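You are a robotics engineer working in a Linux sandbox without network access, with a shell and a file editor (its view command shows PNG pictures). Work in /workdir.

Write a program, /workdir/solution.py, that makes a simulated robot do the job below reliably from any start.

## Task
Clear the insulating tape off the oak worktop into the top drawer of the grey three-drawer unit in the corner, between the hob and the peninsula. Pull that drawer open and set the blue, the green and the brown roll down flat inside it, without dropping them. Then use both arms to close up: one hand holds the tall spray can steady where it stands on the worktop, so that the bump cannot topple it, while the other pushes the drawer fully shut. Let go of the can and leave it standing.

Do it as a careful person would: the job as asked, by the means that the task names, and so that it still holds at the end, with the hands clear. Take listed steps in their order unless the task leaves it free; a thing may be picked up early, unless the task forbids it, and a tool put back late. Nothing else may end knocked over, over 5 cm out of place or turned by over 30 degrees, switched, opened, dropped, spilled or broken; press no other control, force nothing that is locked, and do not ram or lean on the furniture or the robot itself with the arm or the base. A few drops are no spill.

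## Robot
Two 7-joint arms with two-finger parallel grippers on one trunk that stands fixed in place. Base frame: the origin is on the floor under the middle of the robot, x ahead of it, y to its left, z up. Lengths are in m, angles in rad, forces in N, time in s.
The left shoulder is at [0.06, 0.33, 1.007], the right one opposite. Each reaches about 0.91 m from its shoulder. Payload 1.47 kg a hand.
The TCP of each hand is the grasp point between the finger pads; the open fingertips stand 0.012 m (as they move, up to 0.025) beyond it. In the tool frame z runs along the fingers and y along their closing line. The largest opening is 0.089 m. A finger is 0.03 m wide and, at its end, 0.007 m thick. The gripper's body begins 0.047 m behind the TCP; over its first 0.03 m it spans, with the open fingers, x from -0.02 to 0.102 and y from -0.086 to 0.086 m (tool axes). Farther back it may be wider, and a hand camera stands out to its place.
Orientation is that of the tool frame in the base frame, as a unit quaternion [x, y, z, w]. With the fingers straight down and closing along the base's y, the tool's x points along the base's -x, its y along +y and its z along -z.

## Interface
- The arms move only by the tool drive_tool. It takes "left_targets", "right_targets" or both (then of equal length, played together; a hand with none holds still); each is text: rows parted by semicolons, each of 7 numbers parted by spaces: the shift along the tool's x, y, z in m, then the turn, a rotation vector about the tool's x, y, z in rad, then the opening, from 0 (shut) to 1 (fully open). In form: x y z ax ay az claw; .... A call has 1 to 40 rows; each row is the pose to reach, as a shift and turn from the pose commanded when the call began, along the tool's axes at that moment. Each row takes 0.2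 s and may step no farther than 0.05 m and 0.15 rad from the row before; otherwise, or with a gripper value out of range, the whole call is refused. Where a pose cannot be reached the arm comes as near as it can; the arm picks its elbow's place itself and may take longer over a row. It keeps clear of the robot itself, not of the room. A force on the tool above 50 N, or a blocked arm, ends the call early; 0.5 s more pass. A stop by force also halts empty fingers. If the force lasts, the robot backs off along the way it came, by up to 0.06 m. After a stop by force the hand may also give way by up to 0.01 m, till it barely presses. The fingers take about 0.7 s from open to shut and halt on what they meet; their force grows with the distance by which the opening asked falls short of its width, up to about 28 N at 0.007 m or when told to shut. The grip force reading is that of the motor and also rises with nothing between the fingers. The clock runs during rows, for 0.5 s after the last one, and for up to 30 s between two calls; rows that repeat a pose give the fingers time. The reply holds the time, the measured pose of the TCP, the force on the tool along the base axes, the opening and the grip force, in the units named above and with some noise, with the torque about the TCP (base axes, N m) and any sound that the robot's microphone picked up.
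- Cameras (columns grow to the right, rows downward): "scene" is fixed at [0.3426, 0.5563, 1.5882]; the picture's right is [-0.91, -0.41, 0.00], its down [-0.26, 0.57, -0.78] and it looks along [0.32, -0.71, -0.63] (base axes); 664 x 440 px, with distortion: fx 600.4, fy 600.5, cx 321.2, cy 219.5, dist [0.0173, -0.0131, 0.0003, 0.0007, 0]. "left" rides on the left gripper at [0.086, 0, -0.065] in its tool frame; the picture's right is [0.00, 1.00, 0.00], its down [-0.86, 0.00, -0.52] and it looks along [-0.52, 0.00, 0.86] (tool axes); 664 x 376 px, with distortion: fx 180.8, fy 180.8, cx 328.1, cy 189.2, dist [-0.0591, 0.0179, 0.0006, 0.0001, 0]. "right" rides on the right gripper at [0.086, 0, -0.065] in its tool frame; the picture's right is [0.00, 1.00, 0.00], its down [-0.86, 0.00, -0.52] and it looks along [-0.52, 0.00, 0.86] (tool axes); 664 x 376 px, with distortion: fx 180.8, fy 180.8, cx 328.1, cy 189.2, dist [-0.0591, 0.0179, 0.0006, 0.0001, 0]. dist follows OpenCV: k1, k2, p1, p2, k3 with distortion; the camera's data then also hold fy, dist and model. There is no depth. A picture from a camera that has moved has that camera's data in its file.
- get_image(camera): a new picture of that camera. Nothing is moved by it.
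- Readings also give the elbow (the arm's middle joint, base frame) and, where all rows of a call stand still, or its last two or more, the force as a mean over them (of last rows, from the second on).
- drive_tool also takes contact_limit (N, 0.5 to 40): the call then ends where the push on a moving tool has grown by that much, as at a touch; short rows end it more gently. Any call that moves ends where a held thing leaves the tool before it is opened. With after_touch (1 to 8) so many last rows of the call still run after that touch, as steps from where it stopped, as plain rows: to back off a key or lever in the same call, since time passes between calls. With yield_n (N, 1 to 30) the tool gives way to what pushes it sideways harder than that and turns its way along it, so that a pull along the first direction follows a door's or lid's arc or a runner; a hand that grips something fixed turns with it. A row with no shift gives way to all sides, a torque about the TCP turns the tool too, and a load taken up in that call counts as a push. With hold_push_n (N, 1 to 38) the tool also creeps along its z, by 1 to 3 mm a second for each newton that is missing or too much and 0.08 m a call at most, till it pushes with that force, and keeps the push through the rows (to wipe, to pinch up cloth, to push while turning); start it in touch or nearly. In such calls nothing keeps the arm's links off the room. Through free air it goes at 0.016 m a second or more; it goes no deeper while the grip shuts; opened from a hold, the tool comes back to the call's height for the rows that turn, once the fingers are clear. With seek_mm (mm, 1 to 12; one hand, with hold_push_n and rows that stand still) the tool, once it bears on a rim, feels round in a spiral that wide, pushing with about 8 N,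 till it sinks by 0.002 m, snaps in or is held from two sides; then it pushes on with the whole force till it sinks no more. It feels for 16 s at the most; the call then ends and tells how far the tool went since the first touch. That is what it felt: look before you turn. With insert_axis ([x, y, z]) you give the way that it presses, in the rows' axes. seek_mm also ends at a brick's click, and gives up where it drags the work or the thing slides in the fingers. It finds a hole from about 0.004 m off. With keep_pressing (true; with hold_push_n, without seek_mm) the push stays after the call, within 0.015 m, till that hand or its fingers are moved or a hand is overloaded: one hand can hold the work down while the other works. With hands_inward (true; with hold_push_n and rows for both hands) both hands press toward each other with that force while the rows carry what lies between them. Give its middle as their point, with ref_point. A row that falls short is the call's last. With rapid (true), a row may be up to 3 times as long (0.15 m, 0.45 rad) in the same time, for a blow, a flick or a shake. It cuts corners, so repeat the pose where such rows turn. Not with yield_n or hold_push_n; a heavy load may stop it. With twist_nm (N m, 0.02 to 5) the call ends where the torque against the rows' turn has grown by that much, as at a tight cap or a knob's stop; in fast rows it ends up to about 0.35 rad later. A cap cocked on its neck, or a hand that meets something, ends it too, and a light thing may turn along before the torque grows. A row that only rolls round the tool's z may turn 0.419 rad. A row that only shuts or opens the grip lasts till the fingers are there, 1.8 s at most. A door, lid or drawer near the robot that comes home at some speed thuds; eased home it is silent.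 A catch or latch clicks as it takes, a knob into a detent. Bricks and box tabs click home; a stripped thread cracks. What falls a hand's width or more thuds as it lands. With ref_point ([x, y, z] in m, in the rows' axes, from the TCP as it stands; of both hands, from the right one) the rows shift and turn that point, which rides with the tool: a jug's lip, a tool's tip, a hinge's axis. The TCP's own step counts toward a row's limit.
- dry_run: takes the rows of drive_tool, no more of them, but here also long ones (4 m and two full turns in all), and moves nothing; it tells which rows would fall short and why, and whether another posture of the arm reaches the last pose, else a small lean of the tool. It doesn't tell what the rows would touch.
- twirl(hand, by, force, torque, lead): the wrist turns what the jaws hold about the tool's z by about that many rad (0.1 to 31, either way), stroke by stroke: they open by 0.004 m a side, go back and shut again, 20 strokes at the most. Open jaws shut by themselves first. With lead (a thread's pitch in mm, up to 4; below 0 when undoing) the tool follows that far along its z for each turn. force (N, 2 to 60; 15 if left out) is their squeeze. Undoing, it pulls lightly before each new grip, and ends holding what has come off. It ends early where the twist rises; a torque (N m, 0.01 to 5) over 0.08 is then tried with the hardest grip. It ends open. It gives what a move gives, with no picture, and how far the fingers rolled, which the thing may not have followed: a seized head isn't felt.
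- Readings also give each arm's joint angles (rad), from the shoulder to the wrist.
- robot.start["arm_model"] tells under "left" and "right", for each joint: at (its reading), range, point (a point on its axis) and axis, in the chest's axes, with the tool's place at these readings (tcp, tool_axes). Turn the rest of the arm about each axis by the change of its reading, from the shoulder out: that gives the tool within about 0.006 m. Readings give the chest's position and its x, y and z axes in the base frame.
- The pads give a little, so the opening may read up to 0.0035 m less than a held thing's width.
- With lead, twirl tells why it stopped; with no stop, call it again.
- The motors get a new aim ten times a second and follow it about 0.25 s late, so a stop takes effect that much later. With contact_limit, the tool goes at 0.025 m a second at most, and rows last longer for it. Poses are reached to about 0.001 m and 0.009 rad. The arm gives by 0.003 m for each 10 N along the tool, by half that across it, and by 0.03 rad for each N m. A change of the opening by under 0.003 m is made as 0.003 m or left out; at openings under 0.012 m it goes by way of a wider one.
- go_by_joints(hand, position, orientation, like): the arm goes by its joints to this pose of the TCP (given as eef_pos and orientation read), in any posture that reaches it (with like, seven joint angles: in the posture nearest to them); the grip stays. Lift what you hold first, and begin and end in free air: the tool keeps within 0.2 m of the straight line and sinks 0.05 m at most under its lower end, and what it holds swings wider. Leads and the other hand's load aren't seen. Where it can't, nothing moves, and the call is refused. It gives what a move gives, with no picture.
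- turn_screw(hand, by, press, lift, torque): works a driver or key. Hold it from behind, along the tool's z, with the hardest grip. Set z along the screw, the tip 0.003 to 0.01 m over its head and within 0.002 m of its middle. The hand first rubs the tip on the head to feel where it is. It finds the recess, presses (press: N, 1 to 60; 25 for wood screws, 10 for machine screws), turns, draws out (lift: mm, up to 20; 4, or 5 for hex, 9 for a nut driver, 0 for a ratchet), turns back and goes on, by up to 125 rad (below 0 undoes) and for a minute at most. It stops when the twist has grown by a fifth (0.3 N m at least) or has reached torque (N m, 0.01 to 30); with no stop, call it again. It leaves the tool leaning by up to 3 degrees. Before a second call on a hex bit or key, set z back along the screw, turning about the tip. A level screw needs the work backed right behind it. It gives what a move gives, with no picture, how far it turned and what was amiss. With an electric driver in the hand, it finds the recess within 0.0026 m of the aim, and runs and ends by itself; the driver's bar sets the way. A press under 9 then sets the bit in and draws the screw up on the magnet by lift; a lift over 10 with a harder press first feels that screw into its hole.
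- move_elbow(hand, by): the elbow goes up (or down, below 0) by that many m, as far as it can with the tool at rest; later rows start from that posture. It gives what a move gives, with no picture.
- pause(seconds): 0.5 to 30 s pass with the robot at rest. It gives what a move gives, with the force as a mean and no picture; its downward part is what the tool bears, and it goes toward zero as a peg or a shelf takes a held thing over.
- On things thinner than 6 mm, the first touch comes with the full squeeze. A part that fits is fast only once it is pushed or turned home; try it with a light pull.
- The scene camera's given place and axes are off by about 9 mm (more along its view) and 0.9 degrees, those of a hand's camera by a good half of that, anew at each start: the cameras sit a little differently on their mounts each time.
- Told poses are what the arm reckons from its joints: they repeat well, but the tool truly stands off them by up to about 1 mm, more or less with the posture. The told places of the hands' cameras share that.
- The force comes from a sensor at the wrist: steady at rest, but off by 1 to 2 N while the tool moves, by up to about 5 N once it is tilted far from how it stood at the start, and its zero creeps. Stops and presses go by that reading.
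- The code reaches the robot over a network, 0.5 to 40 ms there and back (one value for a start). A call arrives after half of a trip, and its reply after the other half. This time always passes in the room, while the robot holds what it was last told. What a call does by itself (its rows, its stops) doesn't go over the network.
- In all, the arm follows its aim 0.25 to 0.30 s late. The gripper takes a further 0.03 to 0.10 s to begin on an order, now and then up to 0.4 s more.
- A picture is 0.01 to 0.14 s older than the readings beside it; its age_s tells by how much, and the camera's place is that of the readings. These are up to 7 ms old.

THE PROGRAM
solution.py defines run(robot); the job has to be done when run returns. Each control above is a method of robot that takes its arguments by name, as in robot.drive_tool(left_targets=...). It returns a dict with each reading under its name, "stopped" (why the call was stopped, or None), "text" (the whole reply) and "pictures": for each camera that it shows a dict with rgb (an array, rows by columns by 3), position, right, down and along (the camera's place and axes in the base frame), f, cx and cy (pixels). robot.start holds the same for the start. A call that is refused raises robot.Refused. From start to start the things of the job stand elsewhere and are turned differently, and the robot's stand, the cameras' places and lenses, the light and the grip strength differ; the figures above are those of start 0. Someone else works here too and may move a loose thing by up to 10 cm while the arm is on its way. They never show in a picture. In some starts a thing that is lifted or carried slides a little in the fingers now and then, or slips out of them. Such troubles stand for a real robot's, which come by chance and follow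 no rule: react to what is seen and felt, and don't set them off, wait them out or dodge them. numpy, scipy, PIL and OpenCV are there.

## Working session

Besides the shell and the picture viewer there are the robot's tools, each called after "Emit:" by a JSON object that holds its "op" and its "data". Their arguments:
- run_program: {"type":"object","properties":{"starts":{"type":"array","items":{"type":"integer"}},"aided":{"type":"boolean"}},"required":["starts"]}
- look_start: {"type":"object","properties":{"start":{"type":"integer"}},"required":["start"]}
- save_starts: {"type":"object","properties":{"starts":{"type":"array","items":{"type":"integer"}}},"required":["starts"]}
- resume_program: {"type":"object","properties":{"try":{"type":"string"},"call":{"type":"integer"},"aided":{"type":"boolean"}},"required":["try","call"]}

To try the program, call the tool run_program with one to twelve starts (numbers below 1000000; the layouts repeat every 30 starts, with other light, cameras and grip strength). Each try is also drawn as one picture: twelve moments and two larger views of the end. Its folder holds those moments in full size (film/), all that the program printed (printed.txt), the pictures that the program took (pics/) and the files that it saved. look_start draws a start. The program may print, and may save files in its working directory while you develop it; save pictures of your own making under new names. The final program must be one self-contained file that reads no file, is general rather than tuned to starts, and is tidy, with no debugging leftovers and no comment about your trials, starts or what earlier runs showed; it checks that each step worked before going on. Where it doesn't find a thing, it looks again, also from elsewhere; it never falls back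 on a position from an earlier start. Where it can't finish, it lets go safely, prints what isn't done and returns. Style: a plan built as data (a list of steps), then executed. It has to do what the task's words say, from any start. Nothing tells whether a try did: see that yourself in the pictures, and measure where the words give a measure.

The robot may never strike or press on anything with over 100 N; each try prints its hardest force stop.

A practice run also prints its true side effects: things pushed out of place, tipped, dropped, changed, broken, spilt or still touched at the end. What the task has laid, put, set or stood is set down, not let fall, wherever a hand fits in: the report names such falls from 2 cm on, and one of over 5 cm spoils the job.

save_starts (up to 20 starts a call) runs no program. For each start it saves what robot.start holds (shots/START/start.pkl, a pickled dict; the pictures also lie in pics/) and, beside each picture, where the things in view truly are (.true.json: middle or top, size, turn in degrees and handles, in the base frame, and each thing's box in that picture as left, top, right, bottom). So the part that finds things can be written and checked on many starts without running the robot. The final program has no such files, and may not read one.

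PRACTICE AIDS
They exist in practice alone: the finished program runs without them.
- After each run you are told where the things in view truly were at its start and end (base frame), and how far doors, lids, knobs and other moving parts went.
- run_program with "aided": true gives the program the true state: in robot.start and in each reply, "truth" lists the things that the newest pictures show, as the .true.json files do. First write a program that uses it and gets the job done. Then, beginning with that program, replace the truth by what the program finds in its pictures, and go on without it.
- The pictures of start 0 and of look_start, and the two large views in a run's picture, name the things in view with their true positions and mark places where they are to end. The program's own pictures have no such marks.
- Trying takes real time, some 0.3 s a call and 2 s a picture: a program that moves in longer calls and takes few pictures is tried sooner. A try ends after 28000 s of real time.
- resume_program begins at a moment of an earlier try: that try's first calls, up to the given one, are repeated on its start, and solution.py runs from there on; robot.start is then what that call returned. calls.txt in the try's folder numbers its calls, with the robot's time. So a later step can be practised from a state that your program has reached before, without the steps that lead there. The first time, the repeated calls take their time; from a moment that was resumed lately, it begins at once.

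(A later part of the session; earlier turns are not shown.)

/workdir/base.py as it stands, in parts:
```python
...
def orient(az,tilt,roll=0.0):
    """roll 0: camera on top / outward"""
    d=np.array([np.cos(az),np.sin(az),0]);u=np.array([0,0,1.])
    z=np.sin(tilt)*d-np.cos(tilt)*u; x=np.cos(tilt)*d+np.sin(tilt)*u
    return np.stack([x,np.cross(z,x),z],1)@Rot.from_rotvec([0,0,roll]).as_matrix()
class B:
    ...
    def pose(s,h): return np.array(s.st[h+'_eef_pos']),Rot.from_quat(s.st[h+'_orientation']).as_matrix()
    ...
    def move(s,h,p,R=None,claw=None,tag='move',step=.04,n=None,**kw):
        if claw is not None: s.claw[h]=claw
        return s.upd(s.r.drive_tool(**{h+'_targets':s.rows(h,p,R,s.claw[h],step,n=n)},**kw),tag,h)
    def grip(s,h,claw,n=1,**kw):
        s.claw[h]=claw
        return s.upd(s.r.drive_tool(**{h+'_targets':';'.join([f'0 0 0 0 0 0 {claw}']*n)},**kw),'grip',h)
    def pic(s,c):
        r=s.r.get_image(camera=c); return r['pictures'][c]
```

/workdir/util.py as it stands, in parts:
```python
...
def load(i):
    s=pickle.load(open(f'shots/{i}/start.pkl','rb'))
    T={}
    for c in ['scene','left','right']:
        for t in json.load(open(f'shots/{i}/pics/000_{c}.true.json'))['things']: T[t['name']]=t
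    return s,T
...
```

```bash
cd /workdir; ls runs/003_start0 runs/003_start0/pics; grep -v "^left_\|^right_\|^chest\|^time" runs/003_start0/printed.txt | cut -c1-420 | head -40; cat > pm.py <<'E'
import sys,cv2,numpy as np
out=sys.argv[1];nc=int(sys.argv[2]);ims=[]
for p in sys.argv[3:]:
    im=cv2.imread(p);H=440 if any('scene' in a or 'film' in a for a in sys.argv[3:]) else 376
    if im.shape[1]!=664: im=cv2.resize(im,(664,im.shape[0]*664//im.shape[1]))
    im=im[:H];im=np.vstack([im,np.zeros((H-im.shape[0],664,3),np.uint8)])
    cv2.putText(im,p.split('/')[-1][:-4],(5,20),0,0.6,(0,255,255),1);ims.append(im)
while len(ims)%nc: ims.append(ims[0]*0)
cv2.imwrite(out,np.vstack([np.hstack(ims[k:k+nc]) for k in range(0,len(ims),nc)]))
E
python3 pm.py v/a.png 3 $(ls runs/003_start0/pics/*.png | grep -v 000_)
```

```text
runs/003_start0:
calls.txt
film
film.png
log.pkl
pics
printed.txt
solution.py

runs/003_start0/pics:
000_left.json
000_left.png
000_right.json
000_right.png
000_scene.json
000_scene.png
004_right.json
004_right.png
005_scene.json
005_scene.png
007_right.json
007_right.png
009_right.json
009_right.png
010_scene.json
010_scene.png
011_left.json
011_left.png
018_right.json
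018_right.png
019_scene.json
019_scene.png
020_left.json
020_left.png
024_right.json
024_right.png
025_scene.json
025_scene.png
027_right.json
027_right.png
move right t 1.8 None p [0.4007, -0.1599, 1.0001] F [-0.2, 0.3, 0.0] o 0.0889 0.1 q [1.105, -0.663, -0.459, 2.578, -0.702, 0.935, -2.094] []
right joints allow a turn about the tool's z of: [6.283, -1.222]
dict_keys(['stopped', 'text', 'time', 'left_eef_pos', 'left_orientation', 'left_contact_force', 'left_wrist_torque', 'left_opening', 'left_grip_force', 'left_joint angles', 'left_elbow', 'right_eef_pos', 'right_orientation', 'right_contact_force', 'right_wrist_torque', 'right_opening', 'right_grip_force', 'right_joint angles', 'right_elbow', "right joints allow a turn about the tool's z of", 'chest position', 'chest 
{'stopped': None, 'text': 'every row is in reach', 'every row is in reach': '', 'truth': [{'name': 'upper corner drawer', 'centre': [0.761, -0.16, 0.756], 'handles': [[0.546, -0.16, 0.779]], 'moves': 'slides', 'axis': [-1.0, 0.0, 0.0], 'now': 0.0, 'shut_open': [0.0, 0.42]}, {'name': 'blue insulating tape', 'centre': [0.799, 0.03, 0.919], 'size': [0.062, 0.062, 0.019], 'yaw': -33.0, 'tilt': 0, 'foot_top_z': [0.91, 0.9
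move right t 3.7 None p [0.4665, -0.1588, 0.7787] F [-0.1, -0.5, 0.2] o 0.0889 0.1 q [0.93, 0.223, -0.365, 2.615, -2.436, 0.656, -0.169] []
taken dict_keys(['stopped', 'text', 'taken', 'truth', 'pictures'])
move right t 4.9 None p [0.5155, -0.1602, 0.7796] F [-0.3, 0.0, 0.3] o 0.0889 0.2 q [0.857, 0.319, -0.377, 2.463, -2.512, 0.578, -0.15] []
move right t 6.5 None p [0.5421, -0.1598, 0.7789] F [-0.2, 0.1, 0.3] o 0.0889 0.1 q [0.817, 0.379, -0.374, 2.372, -2.545, 0.534, -0.136] []
grip right t 8.9 None p [0.5421, -0.16, 0.7788] F [-3.1, -1.6, 1.0] o 0.0336 27.6 q [0.817, 0.379, -0.374, 2.372, -2.541, 0.534, -0.14] []
right joints allow a turn about the tool's z of: [3.491, -4.014]
move right t 10.3 None p [0.5148, -0.1601, 0.7786] F [4.3, -0.1, 0.1] o 0.0336 28.0 q [0.85, 0.321, -0.365, 2.466, -2.505, 0.588, -0.152] []
right joints allow a turn about the tool's z of: [3.316, -4.014]
move right t 11.6 None p [0.4846, -0.16, 0.7787] F [2.0, -1.7, 0.2] o 0.0336 27.7 q [0.88, 0.258, -0.347, 2.562, -2.464, 0.637, -0.168] []
right joints allow a turn about the tool's z of: [3.316, -4.189]
move right t 12.8 None p [0.4537, -0.1601, 0.7788] F [1.8, -1.9, 0.2] o 0.0336 28.0 q [0.913, 0.195, -0.325, 2.656, -2.41, 0.686, -0.183] []
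right joints allow a turn about the tool's z of: [3.316, -2.967]
move right t 14.1 None p [0.4246, -0.1601, 0.7791] F [3.7, -1.4, 0.5] o 0.0336 28.2 q [0.946, 0.138, -0.295, 2.74, -2.353, 0.733, -0.194] []
right joints allow a turn about the tool's z of: [3.142, -2.793]
grip right t 15.8 None p [0.4245, -0.1601, 0.7791] F [0.1, -0.1, 0.3] o 0.0619 0.1 q [0.944, 0.136, -0.295, 2.74, -2.354, 0.73, -0.195] []
move right t 16.7 None p [0.3918, -0.1598, 0.8082] F [0.1, 0.1, 0.3] o 0.0619 0.0 q [0.969, -0.073, -0.271, 2.861, -2.208, 0.731, -0.356] []
move right t 18.8 None p [0.3896, -0.1595, 0.981] F [0.1, 0.2, -0.1] o 0.0 21.1 q [1.134, -0.541, -0.534, 2.468, -0.433, 1.047, -2.299] []
move right t 20.0 None p [0.5016, -0.1611, 0.9502] F [0.2, 0.0, -0.3] o 0.0 21.1 q [1.229, 0.038, -0.873, 2.063, 0.037, 1.051, -2.798] []
```

View /workdir/v/a.png

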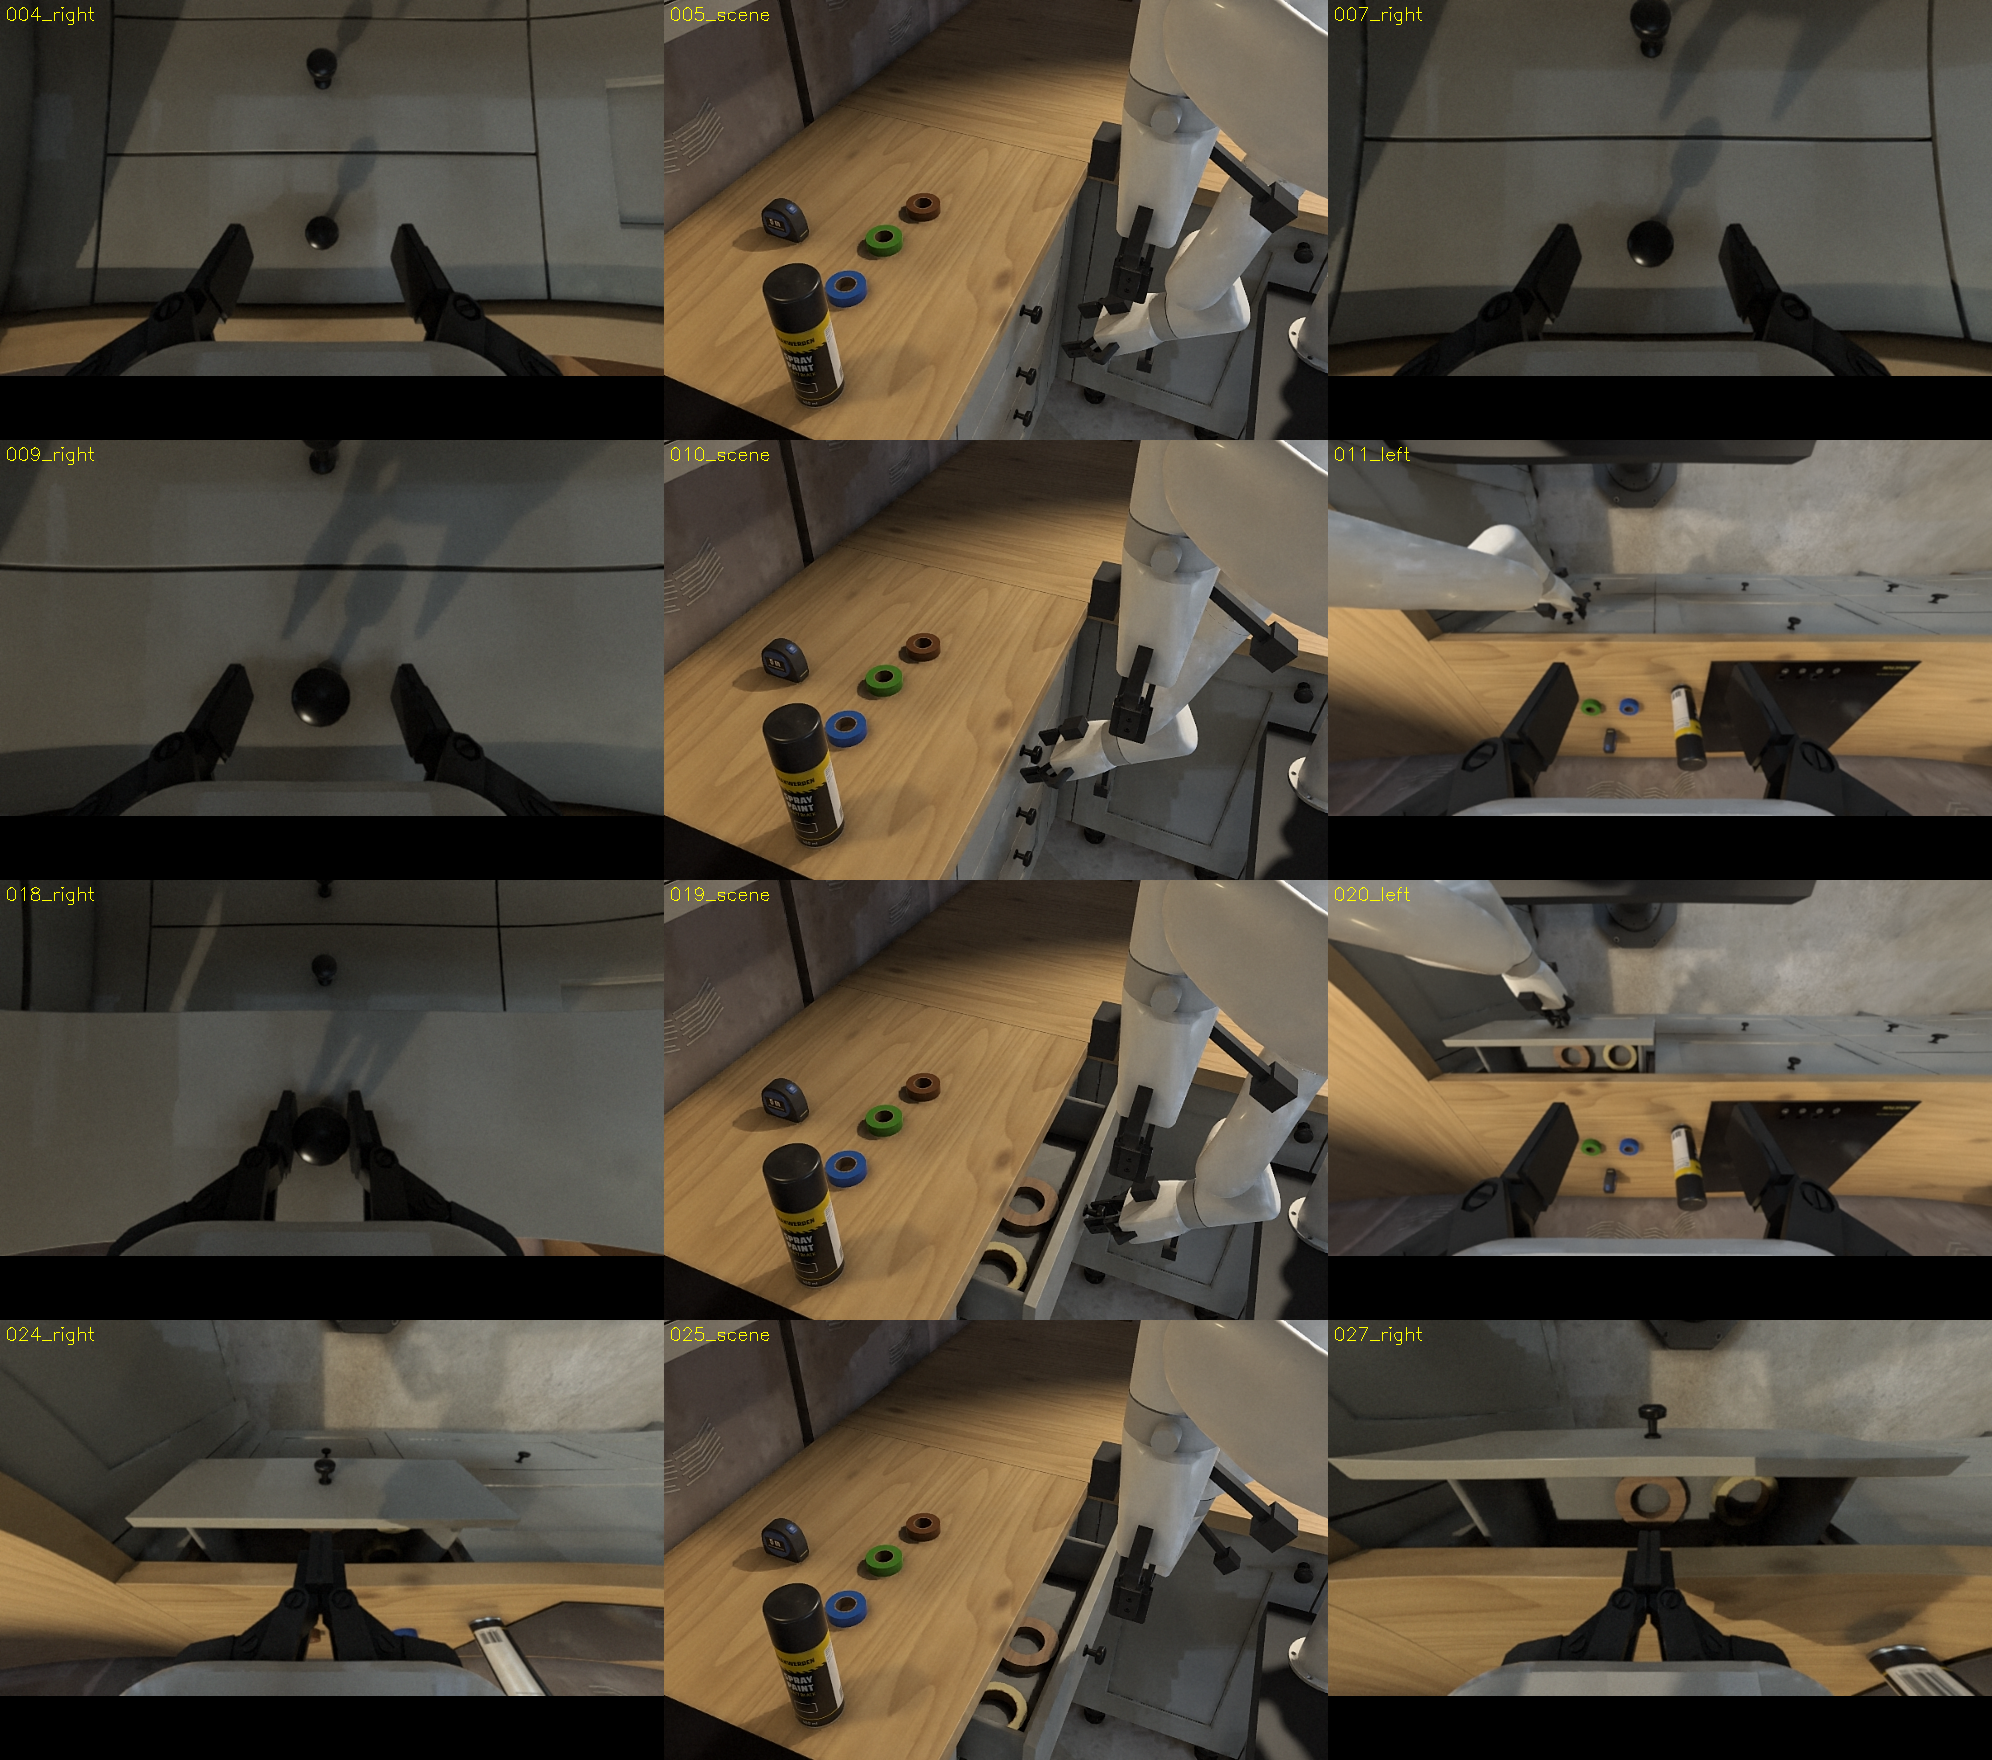

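View /workdir/runs/003_start0/film.png

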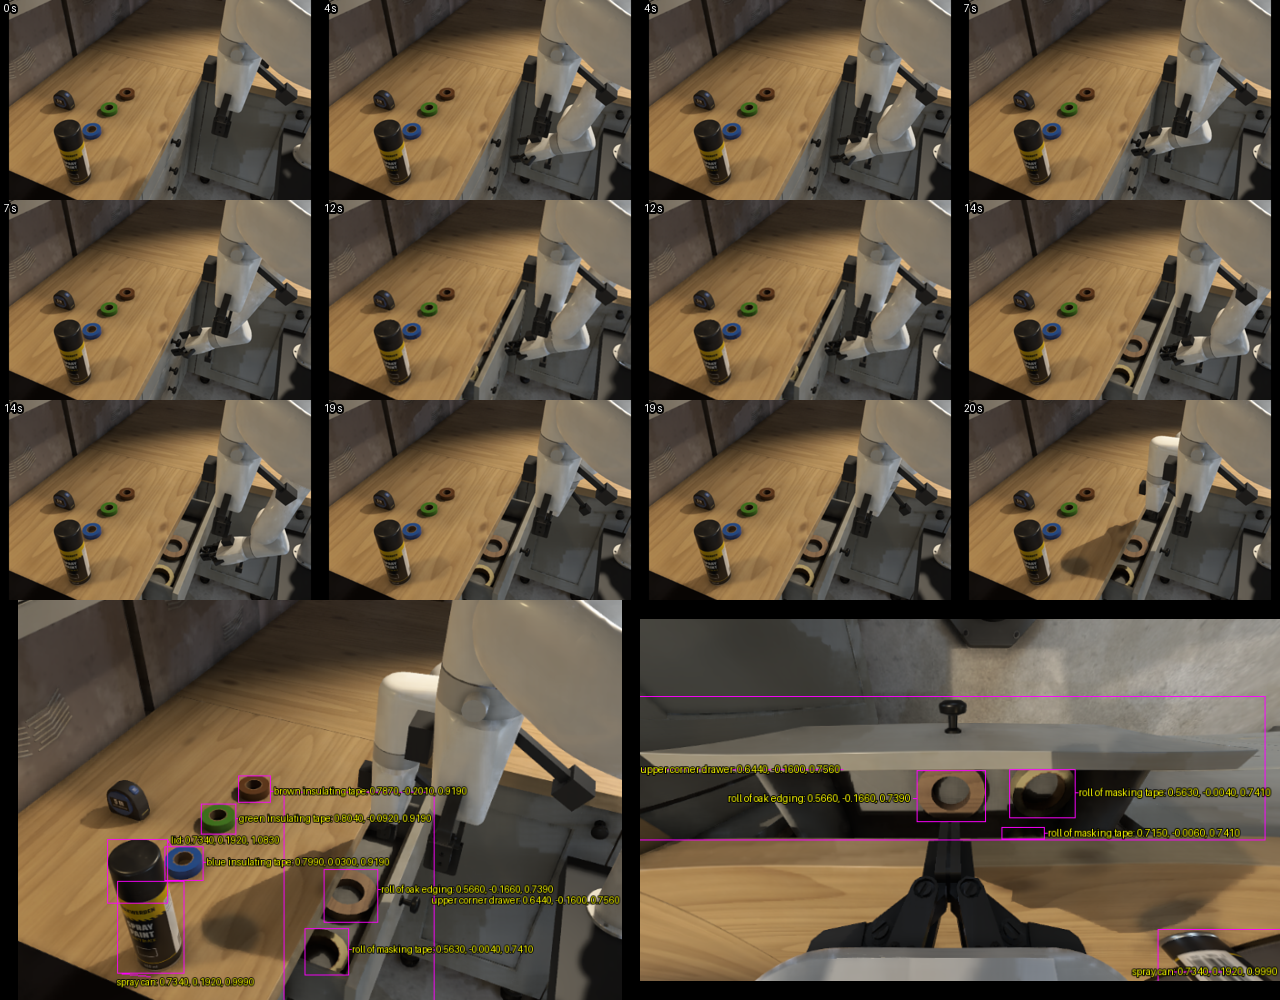

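```bash
cd /workdir; cut -c1-150 runs/003_start0/calls.txt | tail -8; ls runs/003_start0/film; python3 -c "
import pickle
L=pickle.load(open('runs/003_start0/log.pkl','rb'))
for t in L[-1]['truth']: print(t)"
```

```text
19 14.2 s get_image
20 15.8 s drive_tool
21 16.7 s drive_tool
22 18.8 s drive_tool
23 18.8 s get_image
24 18.9 s get_image
25 20.0 s drive_tool
26 20.0 s get_image
00_0s.png
01_4s.png
02_4s.png
03_7s.png
04_7s.png
05_12s.png
06_12s.png
07_14s.png
08_14s.png
09_19s.png
10_19s.png
11_20s.png
{'name': 'upper corner drawer', 'centre': [0.644, -0.16, 0.756], 'handles': [[0.429, -0.16, 0.779]], 'moves': 'slides', 'axis': [-1.0, 0.0, 0.0], 'now': 0.1171, 'shut_open': [0.0, 0.42]}
{'name': 'blue insulating tape', 'centre': [0.799, 0.03, 0.919], 'size': [0.062, 0.062, 0.019], 'yaw': -33.0, 'tilt': 0, 'foot_top_z': [0.91, 0.929]}
{'name': 'green insulating tape', 'centre': [0.804, -0.092, 0.919], 'size': [0.062, 0.062, 0.019], 'yaw': -170.0, 'tilt': 0, 'foot_top_z': [0.91, 0.929]}
{'name': 'brown insulating tape', 'centre': [0.787, -0.201, 0.919], 'size': [0.062, 0.062, 0.019], 'yaw': -166.0, 'tilt': 0, 'foot_top_z': [0.91, 0.929]}
{'name': 'spray can', 'centre': [0.734, 0.192, 0.999], 'size': [0.066, 0.066, 0.179], 'yaw': -166.0, 'tilt': 0, 'foot_top_z': [0.91, 1.089]}
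{'name': 'roll of oak edging', 'centre': [0.566, -0.166, 0.739], 'size': [0.12, 0.12, 0.022], 'yaw': -88.0, 'tilt': 0, 'foot_top_z': [0.728, 0.75]}
{'name': 'roll of masking tape', 'centre': [0.563, -0.004, 0.741], 'size': [0.108, 0.108, 0.025], 'yaw': -87.0, 'tilt': 0, 'foot_top_z': [0.728, 0.753]}
{'name': 'roll of masking tape', 'centre': [0.715, -0.006, 0.741], 'size': [0.108, 0.108, 0.025], 'yaw': 84.0, 'tilt': 0, 'foot_top_z': [0.728, 0.753]}
{'name': 'lid', 'centre': [0.734, 0.192, 1.083], 'size': [0.066, 0.066, 0.051], 'yaw': -166.0, 'tilt': 0, 'foot_top_z': [1.057, 1.109]}
```

```bash
cd /workdir; cat base.py > solution.py; cat >> solution.py <<'E'
def run(robot):
    b=B(robot);D=np.radians;h='right';Z=np.array([0,0,1.])
    pickle.dump({k:v for k,v in robot.start.items() if k!='pictures'},open('start.pkl','wb'))
    d=[t for t in robot.start['truth'] if t['name']=='upper corner drawer'][0]
    K=np.array(d['handles'][0]);n=-np.array(d['axis']);n/=np.linalg.norm(n);t=np.array([-n[1],n[0],0]);az=np.arctan2(n[1],n[0])
    b.move('left',[.2,.5,1.25],orient(0,0,np.pi))
    R=orient(az,D(55),np.pi)
    b.move(h,K-.14*n+.25*Z,orient(az,D(25),np.pi))
    b.move(h,K-.08*n,R); b.pic('right')
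    b.move(h,K-.03*n,R,step=.02)
    b.move(h,K-.004*n,R,step=.02,contact_limit=8)
    b.grip(h,0,n=5,yield_n=3)
    b.move(h,b.pose(h)[0]-.11*n,None,step=.015,yield_n=8)
    b.grip(h,.7)
    b.move(h,b.pose(h)[0]-.02*n+.04*Z);b.move(h,K-.14*n+.2*Z,orient(az,D(10),np.pi),claw=0)
    R=orient(az,0,np.pi)@Rot.from_rotvec([0,0,np.pi/2]).as_matrix()
    b.move(h,K-.04*n+.18*Z,R)
    b.move(h,K-.04*n+.09*Z,R,step=.02,contact_limit=8)
    b.move(h,K-.08*n+.09*Z,R,step=.01,contact_limit=1.5)
    b.move(h,K-.215*n+.09*Z,R,step=.015)
    b.move(h,K-.20*n+.09*Z,R,step=.015)
    b.move(h,K-.18*n+.2*Z,R);b.pic('right');b.pic('scene')
    b.move(h,K-.10*n+.2*Z,R,claw=1);r=robot.get_image(camera='right')
    seen=set()
    for T in r['truth']:
        p=np.array(T['centre'])-K
        if 'drawer' in T['name']: now=T['now'] if 'upper' in T['name'] else now
    for T in r['truth']:
        p=np.array(T['centre'])-K
        if p[2]<.1: print('IN',T['name'],round(p@n+now,3),round(p@t,3),T.get('size'),now)
E
```

```text
(no output)
```

Emit:
{"op": "run_program", "data": {"starts": [1,14,22], "aided": true}}

```text
start 1: the program crashed; ended at 32 s after 21 calls; force stops 0; side effects: none; picture: runs/004_start1/film.png
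truly, at the start (base frame, m): upper corner drawer middle [0.687, 0.39, 0.756], slid to 0.0 (shut 0.0, open 0.42); blue insulating tape middle [0.549, 0.571, 0.919], turned -27.0 degrees; green insulating tape middle [0.645, 0.508, 0.919], turned -64.0 degrees; brown insulating tape middle [0.735, 0.384, 0.919], turned 106.0 degrees; spray can middle [0.392, 0.464, 0.999], turned 46.0 degrees; lid middle [0.392, 0.464, 1.083], turned 46.0 degrees
truly, at the end (base frame, m): upper corner drawer middle [0.493, 0.196, 0.756], slid to 0.2742 (shut 0.0, open 0.42); blue insulating tape middle [0.549, 0.571, 0.919], turned -27.0 degrees; upper corner drawer top [0.537, 0.24, 0.728], turned -45.0 degrees; green insulating tape middle [0.645, 0.508, 0.919], turned -64.0 degrees; brown insulating tape middle [0.735, 0.384, 0.919], turned 106.0 degrees; spray can middle [0.392, 0.464, 0.999], turned 46.0 degrees; roll of oak edging middle [0.442, 0.137, 0.739], turned -43.0 degrees; lid middle [0.392, 0.464, 1.083], turned 46.0 degrees; roll of masking tape middle [0.325, 0.249, 0.741], turned -41.0 degrees; roll of masking tape middle [0.434, 0.355, 0.741], turned 129.0 degrees; hob zone four key middle [0.159, 0.76, 0.915], slid to -0.0 (shut 0.0, open 0.002)
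truly, parts that move: upper corner drawer slides from 0 (shut) to 420 (open) mm: 0 at the start, 0 to 274.2 on the way, 274.2 at the end; hob zone four key slides from 0 (shut) to 2 (open) mm: -0 at the start, -0 to -0 on the way, -0 at the end; medium corner drawer slides from 0 (shut) to 420 (open) mm: 0 at the start, 0 to 0 on the way, 0 at the end
9, 1.829, -0.271, -0.583, -2.398] []
move right t 8.7 None p [0.5327, 0.2347, 0.7793] F [-0.4, 0.3, 0.3] o 0.0888 0.1 q [1.258, 1.045, -0.567, 1.702, -0.312, -0.503, -2.375] []
grip right t 10.9 None p [0.5322, 0.2349, 0.7793] F [-0.2, 2.4, 0.3] o 0.0336 28.3 q [1.257, 1.045, -0.565, 1.702, -0.316, -0.504, -2.375] []
move right t 13.0 None p [0.455, 0.1575, 0.7792] F [-1.3, 2.2, 1.7] o 0.0336 27.5 q [1.504, 0.923, -0.702, 2.176, -0.178, -0.761, -2.431] []
grip right t 14.2 None p [0.4549, 0.1568, 0.7789] F [-0.4, 0.4, 0.5] o 0.062 0.0 q [1.503, 0.925, -0.7, 2.178, -0.178, -0.764, -2.431] []
move right t 15.1 None p [0.44, 0.1431, 0.8186] F [-0.2, 0.5, 0.2] o 0.062 0.1 q [1.574, 0.777, -0.761, 2.3, -0.211, -0.737, -2.463] []
move right t 17.1 None p [0.4365, 0.1385, 0.9787] F [0.1, 0.1, -0.2] o 0.0 21.1 q [0.588, 0.321, 0.36, 1.667, -0.155, 1.004, -2.937] []
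move right t 20.2 None p [0.5018, 0.2045, 0.9596] F [0.0, -0.1, 0.0] o 0.0 20.8 q [0.855, 1.047, 0.112, 0.464, -0.105, 1.632, -1.545] []
move right t 24.7 stopped in row 5 (right hand): the force on the tool changed by as much as was asked; the commanded pose now lies on the row's line, as far along as the tool got p [0.5078, 0.2089, 0.8743] F [0.1, 0.2, 0.4] o 0.0 20.9 q [0.852, 0.974, 0.059, 0.843, -0.056, 1.318, -1.463] []
move right t 26.0 stopped in row 3 (right hand): the force on the tool changed by as much as was asked; the commanded pose now lies on the row's line, as far along as the tool got p [0.501, 0.2031, 0.8734] F [-0.1, -0.1, 0.2] o 0.0 20.9 q [0.848, 0.925, 0.065, 0.93, -0.056, 1.288, -1.459] []
move right t 29.0 None p [0.384, 0.086, 0.8701] F [3.4, 2.7, 1.0] o 0.0 20.9 q [0.812, 0.297, 0.103, 1.957, -0.038, 0.887, -1.414] []
move right t 29.7 None p [0.3921, 0.0958, 0.867] F [-0.3, -0.2, 0.0] o 0.0 20.8 q [0.812, 0.347, 0.105, 1.892, -0.04, 0.911, -1.422] []
move right t 30.9 None p [0.4061, 0.111, 0.9799] F [0.1, 0.2, 0.0] o 0.0 21.1 q [0.801, 0.3, 0.124, 1.625, -0.047, 1.218, -1.421] []
move right t 32.1 None p [0.4649, 0.1673, 0.9784] F [-0.1, 0.1, 0.4] o 0.0888 0.0 q [0.813, 0.63, 0.119, 1.133, -0.073, 1.382, -1.435] []
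Traceback (most recent call last):
  File "solution.py", line 57, in run
    p=np.array(T['centre'])-K
               ~^^^^^^^^^^
KeyError: 'centre'

start 14: the program crashed; ended at 34 s after 21 calls; force stops 0; side effects: none; picture: runs/004_start14/film.png
truly, at the start (base frame, m): upper corner drawer middle [0.762, -0.26, 0.756], slid to 0.0 (shut 0.0, open 0.42); blue insulating tape middle [0.806, -0.058, 0.919], turned -133.0 degrees; green insulating tape middle [0.809, -0.178, 0.92], turned -30.0 degrees; brown insulating tape middle [0.782, -0.31, 0.919], turned -180.0 degrees; spray can middle [0.681, 0.054, 0.999], turned 25.0 degrees; lid middle [0.681, 0.054, 1.083], turned 25.0 degrees
truly, at the end (base frame, m): upper corner drawer middle [0.488, -0.26, 0.756], slid to 0.274 (shut 0.0, open 0.42); blue insulating tape middle [0.806, -0.058, 0.919], turned -133.0 degrees; upper corner drawer top [0.549, -0.26, 0.728], turned -90.0 degrees; green insulating tape middle [0.809, -0.178, 0.92], turned -30.0 degrees; brown insulating tape middle [0.782, -0.31, 0.919], turned -180.0 degrees; spray can middle [0.681, 0.054, 0.999], turned 25.0 degrees; roll of oak edging middle [0.409, -0.266, 0.739], turned -88.0 degrees; roll of masking tape middle [0.406, -0.104, 0.741], turned -86.0 degrees; roll of masking tape middle [0.558, -0.106, 0.741], turned 84.0 degrees; lid middle [0.681, 0.054, 1.083], turned 25.0 degrees
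truly, parts that move: upper corner drawer slides from 0 (shut) to 420 (open) mm: 0 at the start, 0 to 274 on the way, 274 at the end; medium corner drawer slides from 0 (shut) to 420 (open) mm: 0 at the start, 0 to 0 on the way, 0 at the end
, -0.726] []
move right t 10.4 None p [0.5422, -0.2607, 0.7785] F [-0.1, 0.2, 0.1] o 0.0887 0.0 q [2.115, -0.639, -2.053, 2.541, -2.735, 0.791, -0.785] []
grip right t 12.6 None p [0.5422, -0.2602, 0.7786] F [0.2, 0.3, 0.3] o 0.0337 27.6 q [2.115, -0.639, -2.053, 2.541, -2.735, 0.791, -0.785] []
move right t 14.7 None p [0.4325, -0.2602, 0.7788] F [1.7, 2.3, 0.3] o 0.0337 27.6 q [1.817, -0.456, -1.747, 2.897, -2.768, 0.897, -0.592] []
grip right t 15.9 None p [0.4321, -0.2605, 0.7784] F [-0.1, 0.6, 0.4] o 0.0619 0.1 q [1.822, -0.457, -1.747, 2.899, -2.756, 0.904, -0.592] []
move right t 16.9 None p [0.4128, -0.2601, 0.819] F [0.3, 0.9, 0.3] o 0.0619 0.1 q [1.3, -0.522, -1.241, 2.99, -2.62, 0.785, -0.747] []
move right t 18.9 None p [0.4046, -0.2594, 0.9786] F [0.1, 0.1, 0.2] o 0.0 21.5 q [1.093, -0.75, -0.724, 2.52, -0.614, 1.138, -2.424] []
move right t 22.0 None p [0.5073, -0.2603, 0.9595] F [0.1, 0.4, 0.0] o 0.0 20.5 q [0.99, -0.073, -0.817, 2.121, -0.061, 1.068, -1.367] []
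move right t 26.5 stopped in row 5 (right hand): the force on the tool changed by as much as was asked; the commanded pose now lies on the row's line, as far along as the tool got p [0.5057, -0.2599, 0.873] F [-1.0, 0.2, 1.6] o 0.0 20.6 q [0.951, 0.086, -0.803, 2.262, 0.084, 0.812, -1.48] []
move right t 27.8 stopped in row 2 (right hand): the force on the tool changed by as much as was asked; the commanded pose now lies on the row's line, as far along as the tool got p [0.4965, -0.2601, 0.871] F [0.3, 0.1, 0.1] o 0.0 21.1 q [0.953, 0.061, -0.799, 2.286, 0.058, 0.819, -1.457] []
move right t 30.7 None p [0.3323, -0.2605, 0.8705] F [4.2, -0.6, 1.1] o 0.0 21.0 q [0.791, -0.613, -0.567, 2.81, -0.405, 0.908, -1.004] []
move right t 31.5 None p [0.3444, -0.2599, 0.8679] F [0.2, 0.3, 0.3] o 0.0 21.1 q [0.81, -0.555, -0.597, 2.779, -0.389, 0.876, -1.031] []
move right t 32.7 None p [0.3664, -0.2601, 0.9796] F [0.4, 0.3, 0.4] o 0.0 20.6 q [0.817, -0.634, -0.494, 2.499, -0.305, 1.23, -1.054] []
move right t 33.8 None p [0.4462, -0.2591, 0.9788] F [0.2, 0.3, 0.5] o 0.0887 0.0 q [0.883, -0.328, -0.637, 2.271, -0.211, 1.152, -1.213] []
Traceback (most recent call last):
  File "solution.py", line 57, in run
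    p=np.array(T['centre'])-K
               ~^^^^^^^^^^
KeyError: 'centre'

start 22: the program crashed; ended at 33 s after 21 calls; force stops 0; side effects: none; picture: runs/004_start22/film.png
truly, at the start (base frame, m): upper corner drawer middle [0.812, -0.21, 0.756], slid to 0.0 (shut 0.0, open 0.42); blue insulating tape middle [0.868, -0.027, 0.919], turned 110.0 degrees; green insulating tape middle [0.85, -0.117, 0.92], turned 180.0 degrees; brown insulating tape middle [0.858, -0.229, 0.919], turned -114.0 degrees; spray can middle [0.645, -0.101, 0.999], turned -141.0 degrees; lid middle [0.645, -0.101, 1.083], turned -141.0 degrees
truly, at the end (base frame, m): upper corner drawer middle [0.537, -0.21, 0.756], slid to 0.2746 (shut 0.0, open 0.42); blue insulating tape middle [0.868, -0.027, 0.919], turned 110.0 degrees; upper corner drawer top [0.598, -0.21, 0.728], turned -90.0 degrees; green insulating tape middle [0.85, -0.117, 0.92], turned 180.0 degrees; brown insulating tape middle [0.858, -0.229, 0.919], turned -114.0 degrees; spray can middle [0.645, -0.101, 0.999], turned -141.0 degrees; lid middle [0.645, -0.101, 1.083], turned -141.0 degrees; roll of oak edging middle [0.459, -0.216, 0.739], turned -88.0 degrees; roll of masking tape middle [0.455, -0.054, 0.741], turned -86.0 degrees; roll of masking tape middle [0.608, -0.056, 0.741], turned 84.0 degrees
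truly, parts that move: upper corner drawer slides from 0 (shut) to 420 (open) mm: 0 at the start, 0 to 274.6 on the way, 274.6 at the end; medium corner drawer slides from 0 (shut) to 420 (open) mm: 0 at the start, 0 to 0 on the way, 0 at the end
0.82] []
move right t 9.5 None p [0.5919, -0.2103, 0.7797] F [-1.3, -0.2, 0.4] o 0.0887 0.1 q [2.365, -0.726, -2.14, 2.351, -2.588, 0.812, -0.869] []
grip right t 11.8 None p [0.5921, -0.2101, 0.7797] F [-0.6, 0.1, 0.2] o 0.0337 27.6 q [2.365, -0.726, -2.14, 2.349, -2.588, 0.812, -0.871] []
move right t 14.0 None p [0.4821, -0.2101, 0.7796] F [1.8, 0.7, 0.3] o 0.0337 27.7 q [2.192, -0.546, -1.934, 2.707, -2.585, 0.941, -0.677] []
grip right t 14.9 None p [0.482, -0.21, 0.7796] F [-0.9, -0.3, 0.3] o 0.0619 0.1 q [2.201, -0.545, -1.937, 2.709, -2.58, 0.949, -0.682] []
move right t 15.8 None p [0.4617, -0.2099, 0.8193] F [-0.9, 0.1, 0.0] o 0.0619 0.0 q [1.841, -0.339, -1.522, 2.775, -2.459, 0.778, -0.635] []
move right t 17.9 None p [0.4566, -0.2103, 0.9793] F [-0.1, 0.1, 0.0] o 0.0 20.2 q [1.482, -0.632, -0.991, 2.33, -0.688, 1.121, -2.299] []
move right t 21.2 None p [0.5561, -0.2093, 0.9575] F [0.0, -0.3, -0.5] o 0.0 21.0 q [1.326, 0.375, -1.232, 1.873, 0.384, 1.175, -1.611] []
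move right t 25.6 stopped in row 5 (right hand): the force on the tool changed by as much as was asked; the commanded pose now lies on the row's line, as far along as the tool got p [0.5559, -0.2117, 0.8734] F [-0.2, 0.0, -0.1] o 0.0 21.0 q [1.25, 0.489, -1.122, 2.007, 0.538, 0.97, -1.714] []
move right t 26.9 stopped in row 3 (right hand): the force on the tool changed by as much as was asked; the commanded pose now lies on the row's line, as far along as the tool got p [0.5463, -0.2103, 0.8715] F [0.0, -0.2, -0.1] o 0.0 21.2 q [1.279, 0.464, -1.134, 2.039, 0.517, 0.962, -1.696] []
move right t 29.8 None p [0.3815, -0.2097, 0.8703] F [3.1, 0.2, 0.3] o 0.0 20.8 q [2.438, 0.546, -2.087, 2.599, 0.595, 0.929, -1.67] []
move right t 30.6 None p [0.3952, -0.2098, 0.8686] F [-0.1, -0.2, 0.1] o 0.0 20.5 q [2.374, 0.49, -2.039, 2.56, 0.562, 0.904, -1.663] []
move right t 31.7 None p [0.4155, -0.2105, 0.9791] F [-0.4, 0.3, 0.1] o 0.0 20.8 q [2.391, 0.581, -2.232, 2.316, 0.482, 1.243, -1.667] []
move right t 32.9 None p [0.4967, -0.2092, 0.979] F [-0.5, 0.3, -0.3] o 0.0887 0.1 q [2.084, 0.201, -1.887, 2.065, 0.208, 1.154, -1.464] []
Traceback (most recent call last):
  File "solution.py", line 57, in run
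    p=np.array(T['centre'])-K
               ~^^^^^^^^^^
KeyError: 'centre'
```

```bash
cd /workdir; ls runs/004_start1/pics/*.png runs/004_start14/pics/*.png; python3 pm.py v/a.png 3 runs/004_start1/pics/01[89]*.png runs/004_start1/pics/02*.png runs/004_start14/pics/01[89]*.png runs/004_start14/pics/02*.png runs/004_start14/film/0[567]*
```

```text
runs/004_start1/pics/000_left.png
runs/004_start1/pics/000_right.png
runs/004_start1/pics/000_scene.png
runs/004_start1/pics/005_right.png
runs/004_start1/pics/022_right.png
runs/004_start1/pics/023_scene.png
runs/004_start1/pics/025_right.png
runs/004_start14/pics/000_left.png
runs/004_start14/pics/000_right.png
runs/004_start14/pics/000_scene.png
runs/004_start14/pics/005_right.png
runs/004_start14/pics/023_right.png
runs/004_start14/pics/024_scene.png
runs/004_start14/pics/026_right.png[ WARN:0@0.008] global loadsave.cpp:275 findDecoder imread_('runs/004_start1/pics/01[89]*.png'): can't open/read file: check file path/integrity
Traceback (most recent call last):
  File "/workdir/pm.py", line 5, in <module>
    if im.shape[1]!=664: im=cv2.resize(im,(664,im.shape[0]*664//im.shape[1]))
       ^^^^^^^^
AttributeError: 'NoneType' object has no attribute 'shape'
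```

View /workdir/v/a.png

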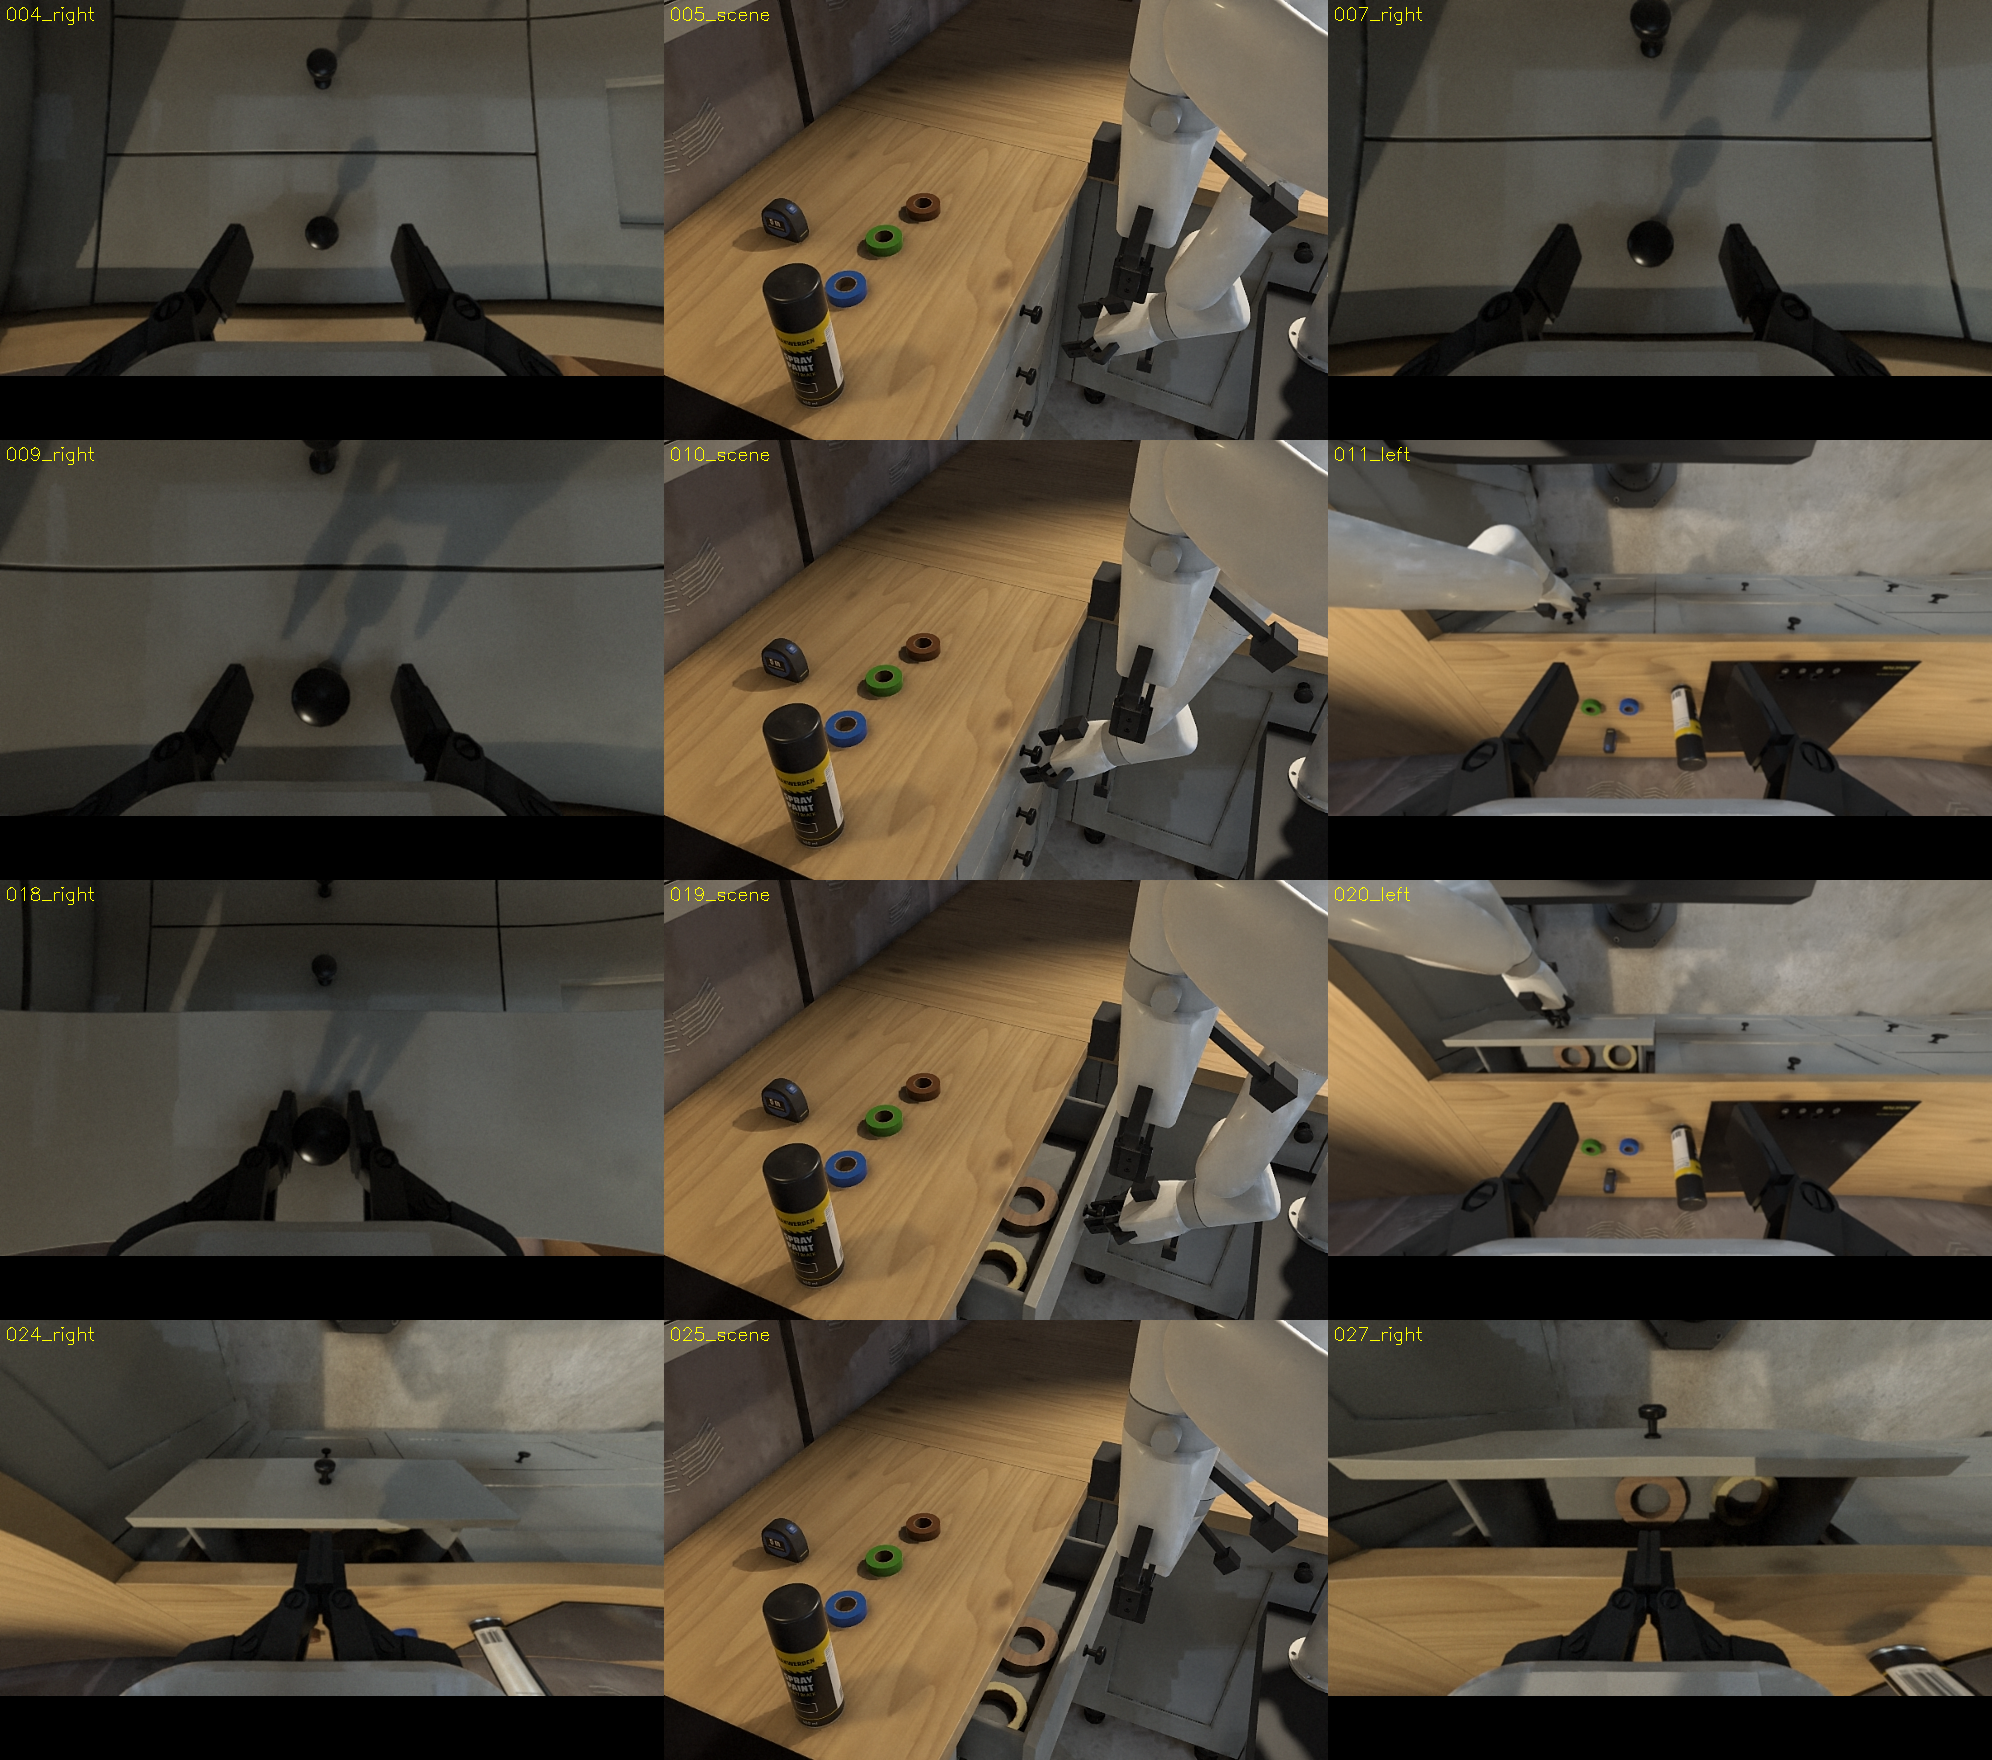

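```bash
cd /workdir; python3 pm.py v/a.png 3 runs/004_start1/pics/02*.png runs/004_start14/pics/02*.png; grep -n "stopped" runs/004_start*/printed.txt | cut -c1-60; cut -c1-200 runs/004_start14/printed.txt | head -5
```

```text
runs/004_start1/printed.txt:12:move right t 24.7 stopped in 
runs/004_start1/printed.txt:13:move right t 26.0 stopped in 
runs/004_start14/printed.txt:12:move right t 26.5 stopped in
runs/004_start14/printed.txt:13:move right t 27.8 stopped in
runs/004_start22/printed.txt:12:move right t 25.6 stopped in
runs/004_start22/printed.txt:13:move right t 26.9 stopped in
move left t 3.8 None p [0.2008, 0.499, 1.2501] F [-0.2, -0.2, -0.3] o 0.0887 0.0 q [1.108, -1.093, -0.393, 1.614, -0.604, 2.498, -2.726] []
move right t 5.6 None p [0.4054, -0.2604, 1.0289] F [-0.1, 0.1, 0.1] o 0.0887 0.1 q [1.073, -0.97, -0.602, 2.592, -0.813, 1.145, -2.285] []
move right t 7.5 None p [0.4679, -0.2598, 0.7796] F [-0.2, 0.5, 0.4] o 0.0887 0.1 q [1.95, -0.496, -1.881, 2.789, -2.772, 0.876, -0.623] []
move right t 8.8 None p [0.516, -0.2597, 0.7786] F [0.1, 0.5, 0.6] o 0.0887 0.0 q [2.065, -0.592, -2.004, 2.628, -2.747, 0.824, -0.726] []
move right t 10.4 None p [0.5422, -0.2607, 0.7785] F [-0.1, 0.2, 0.1] o 0.0887 0.0 q [2.115, -0.639, -2.053, 2.541, -2.735, 0.791, -0.785] []
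```

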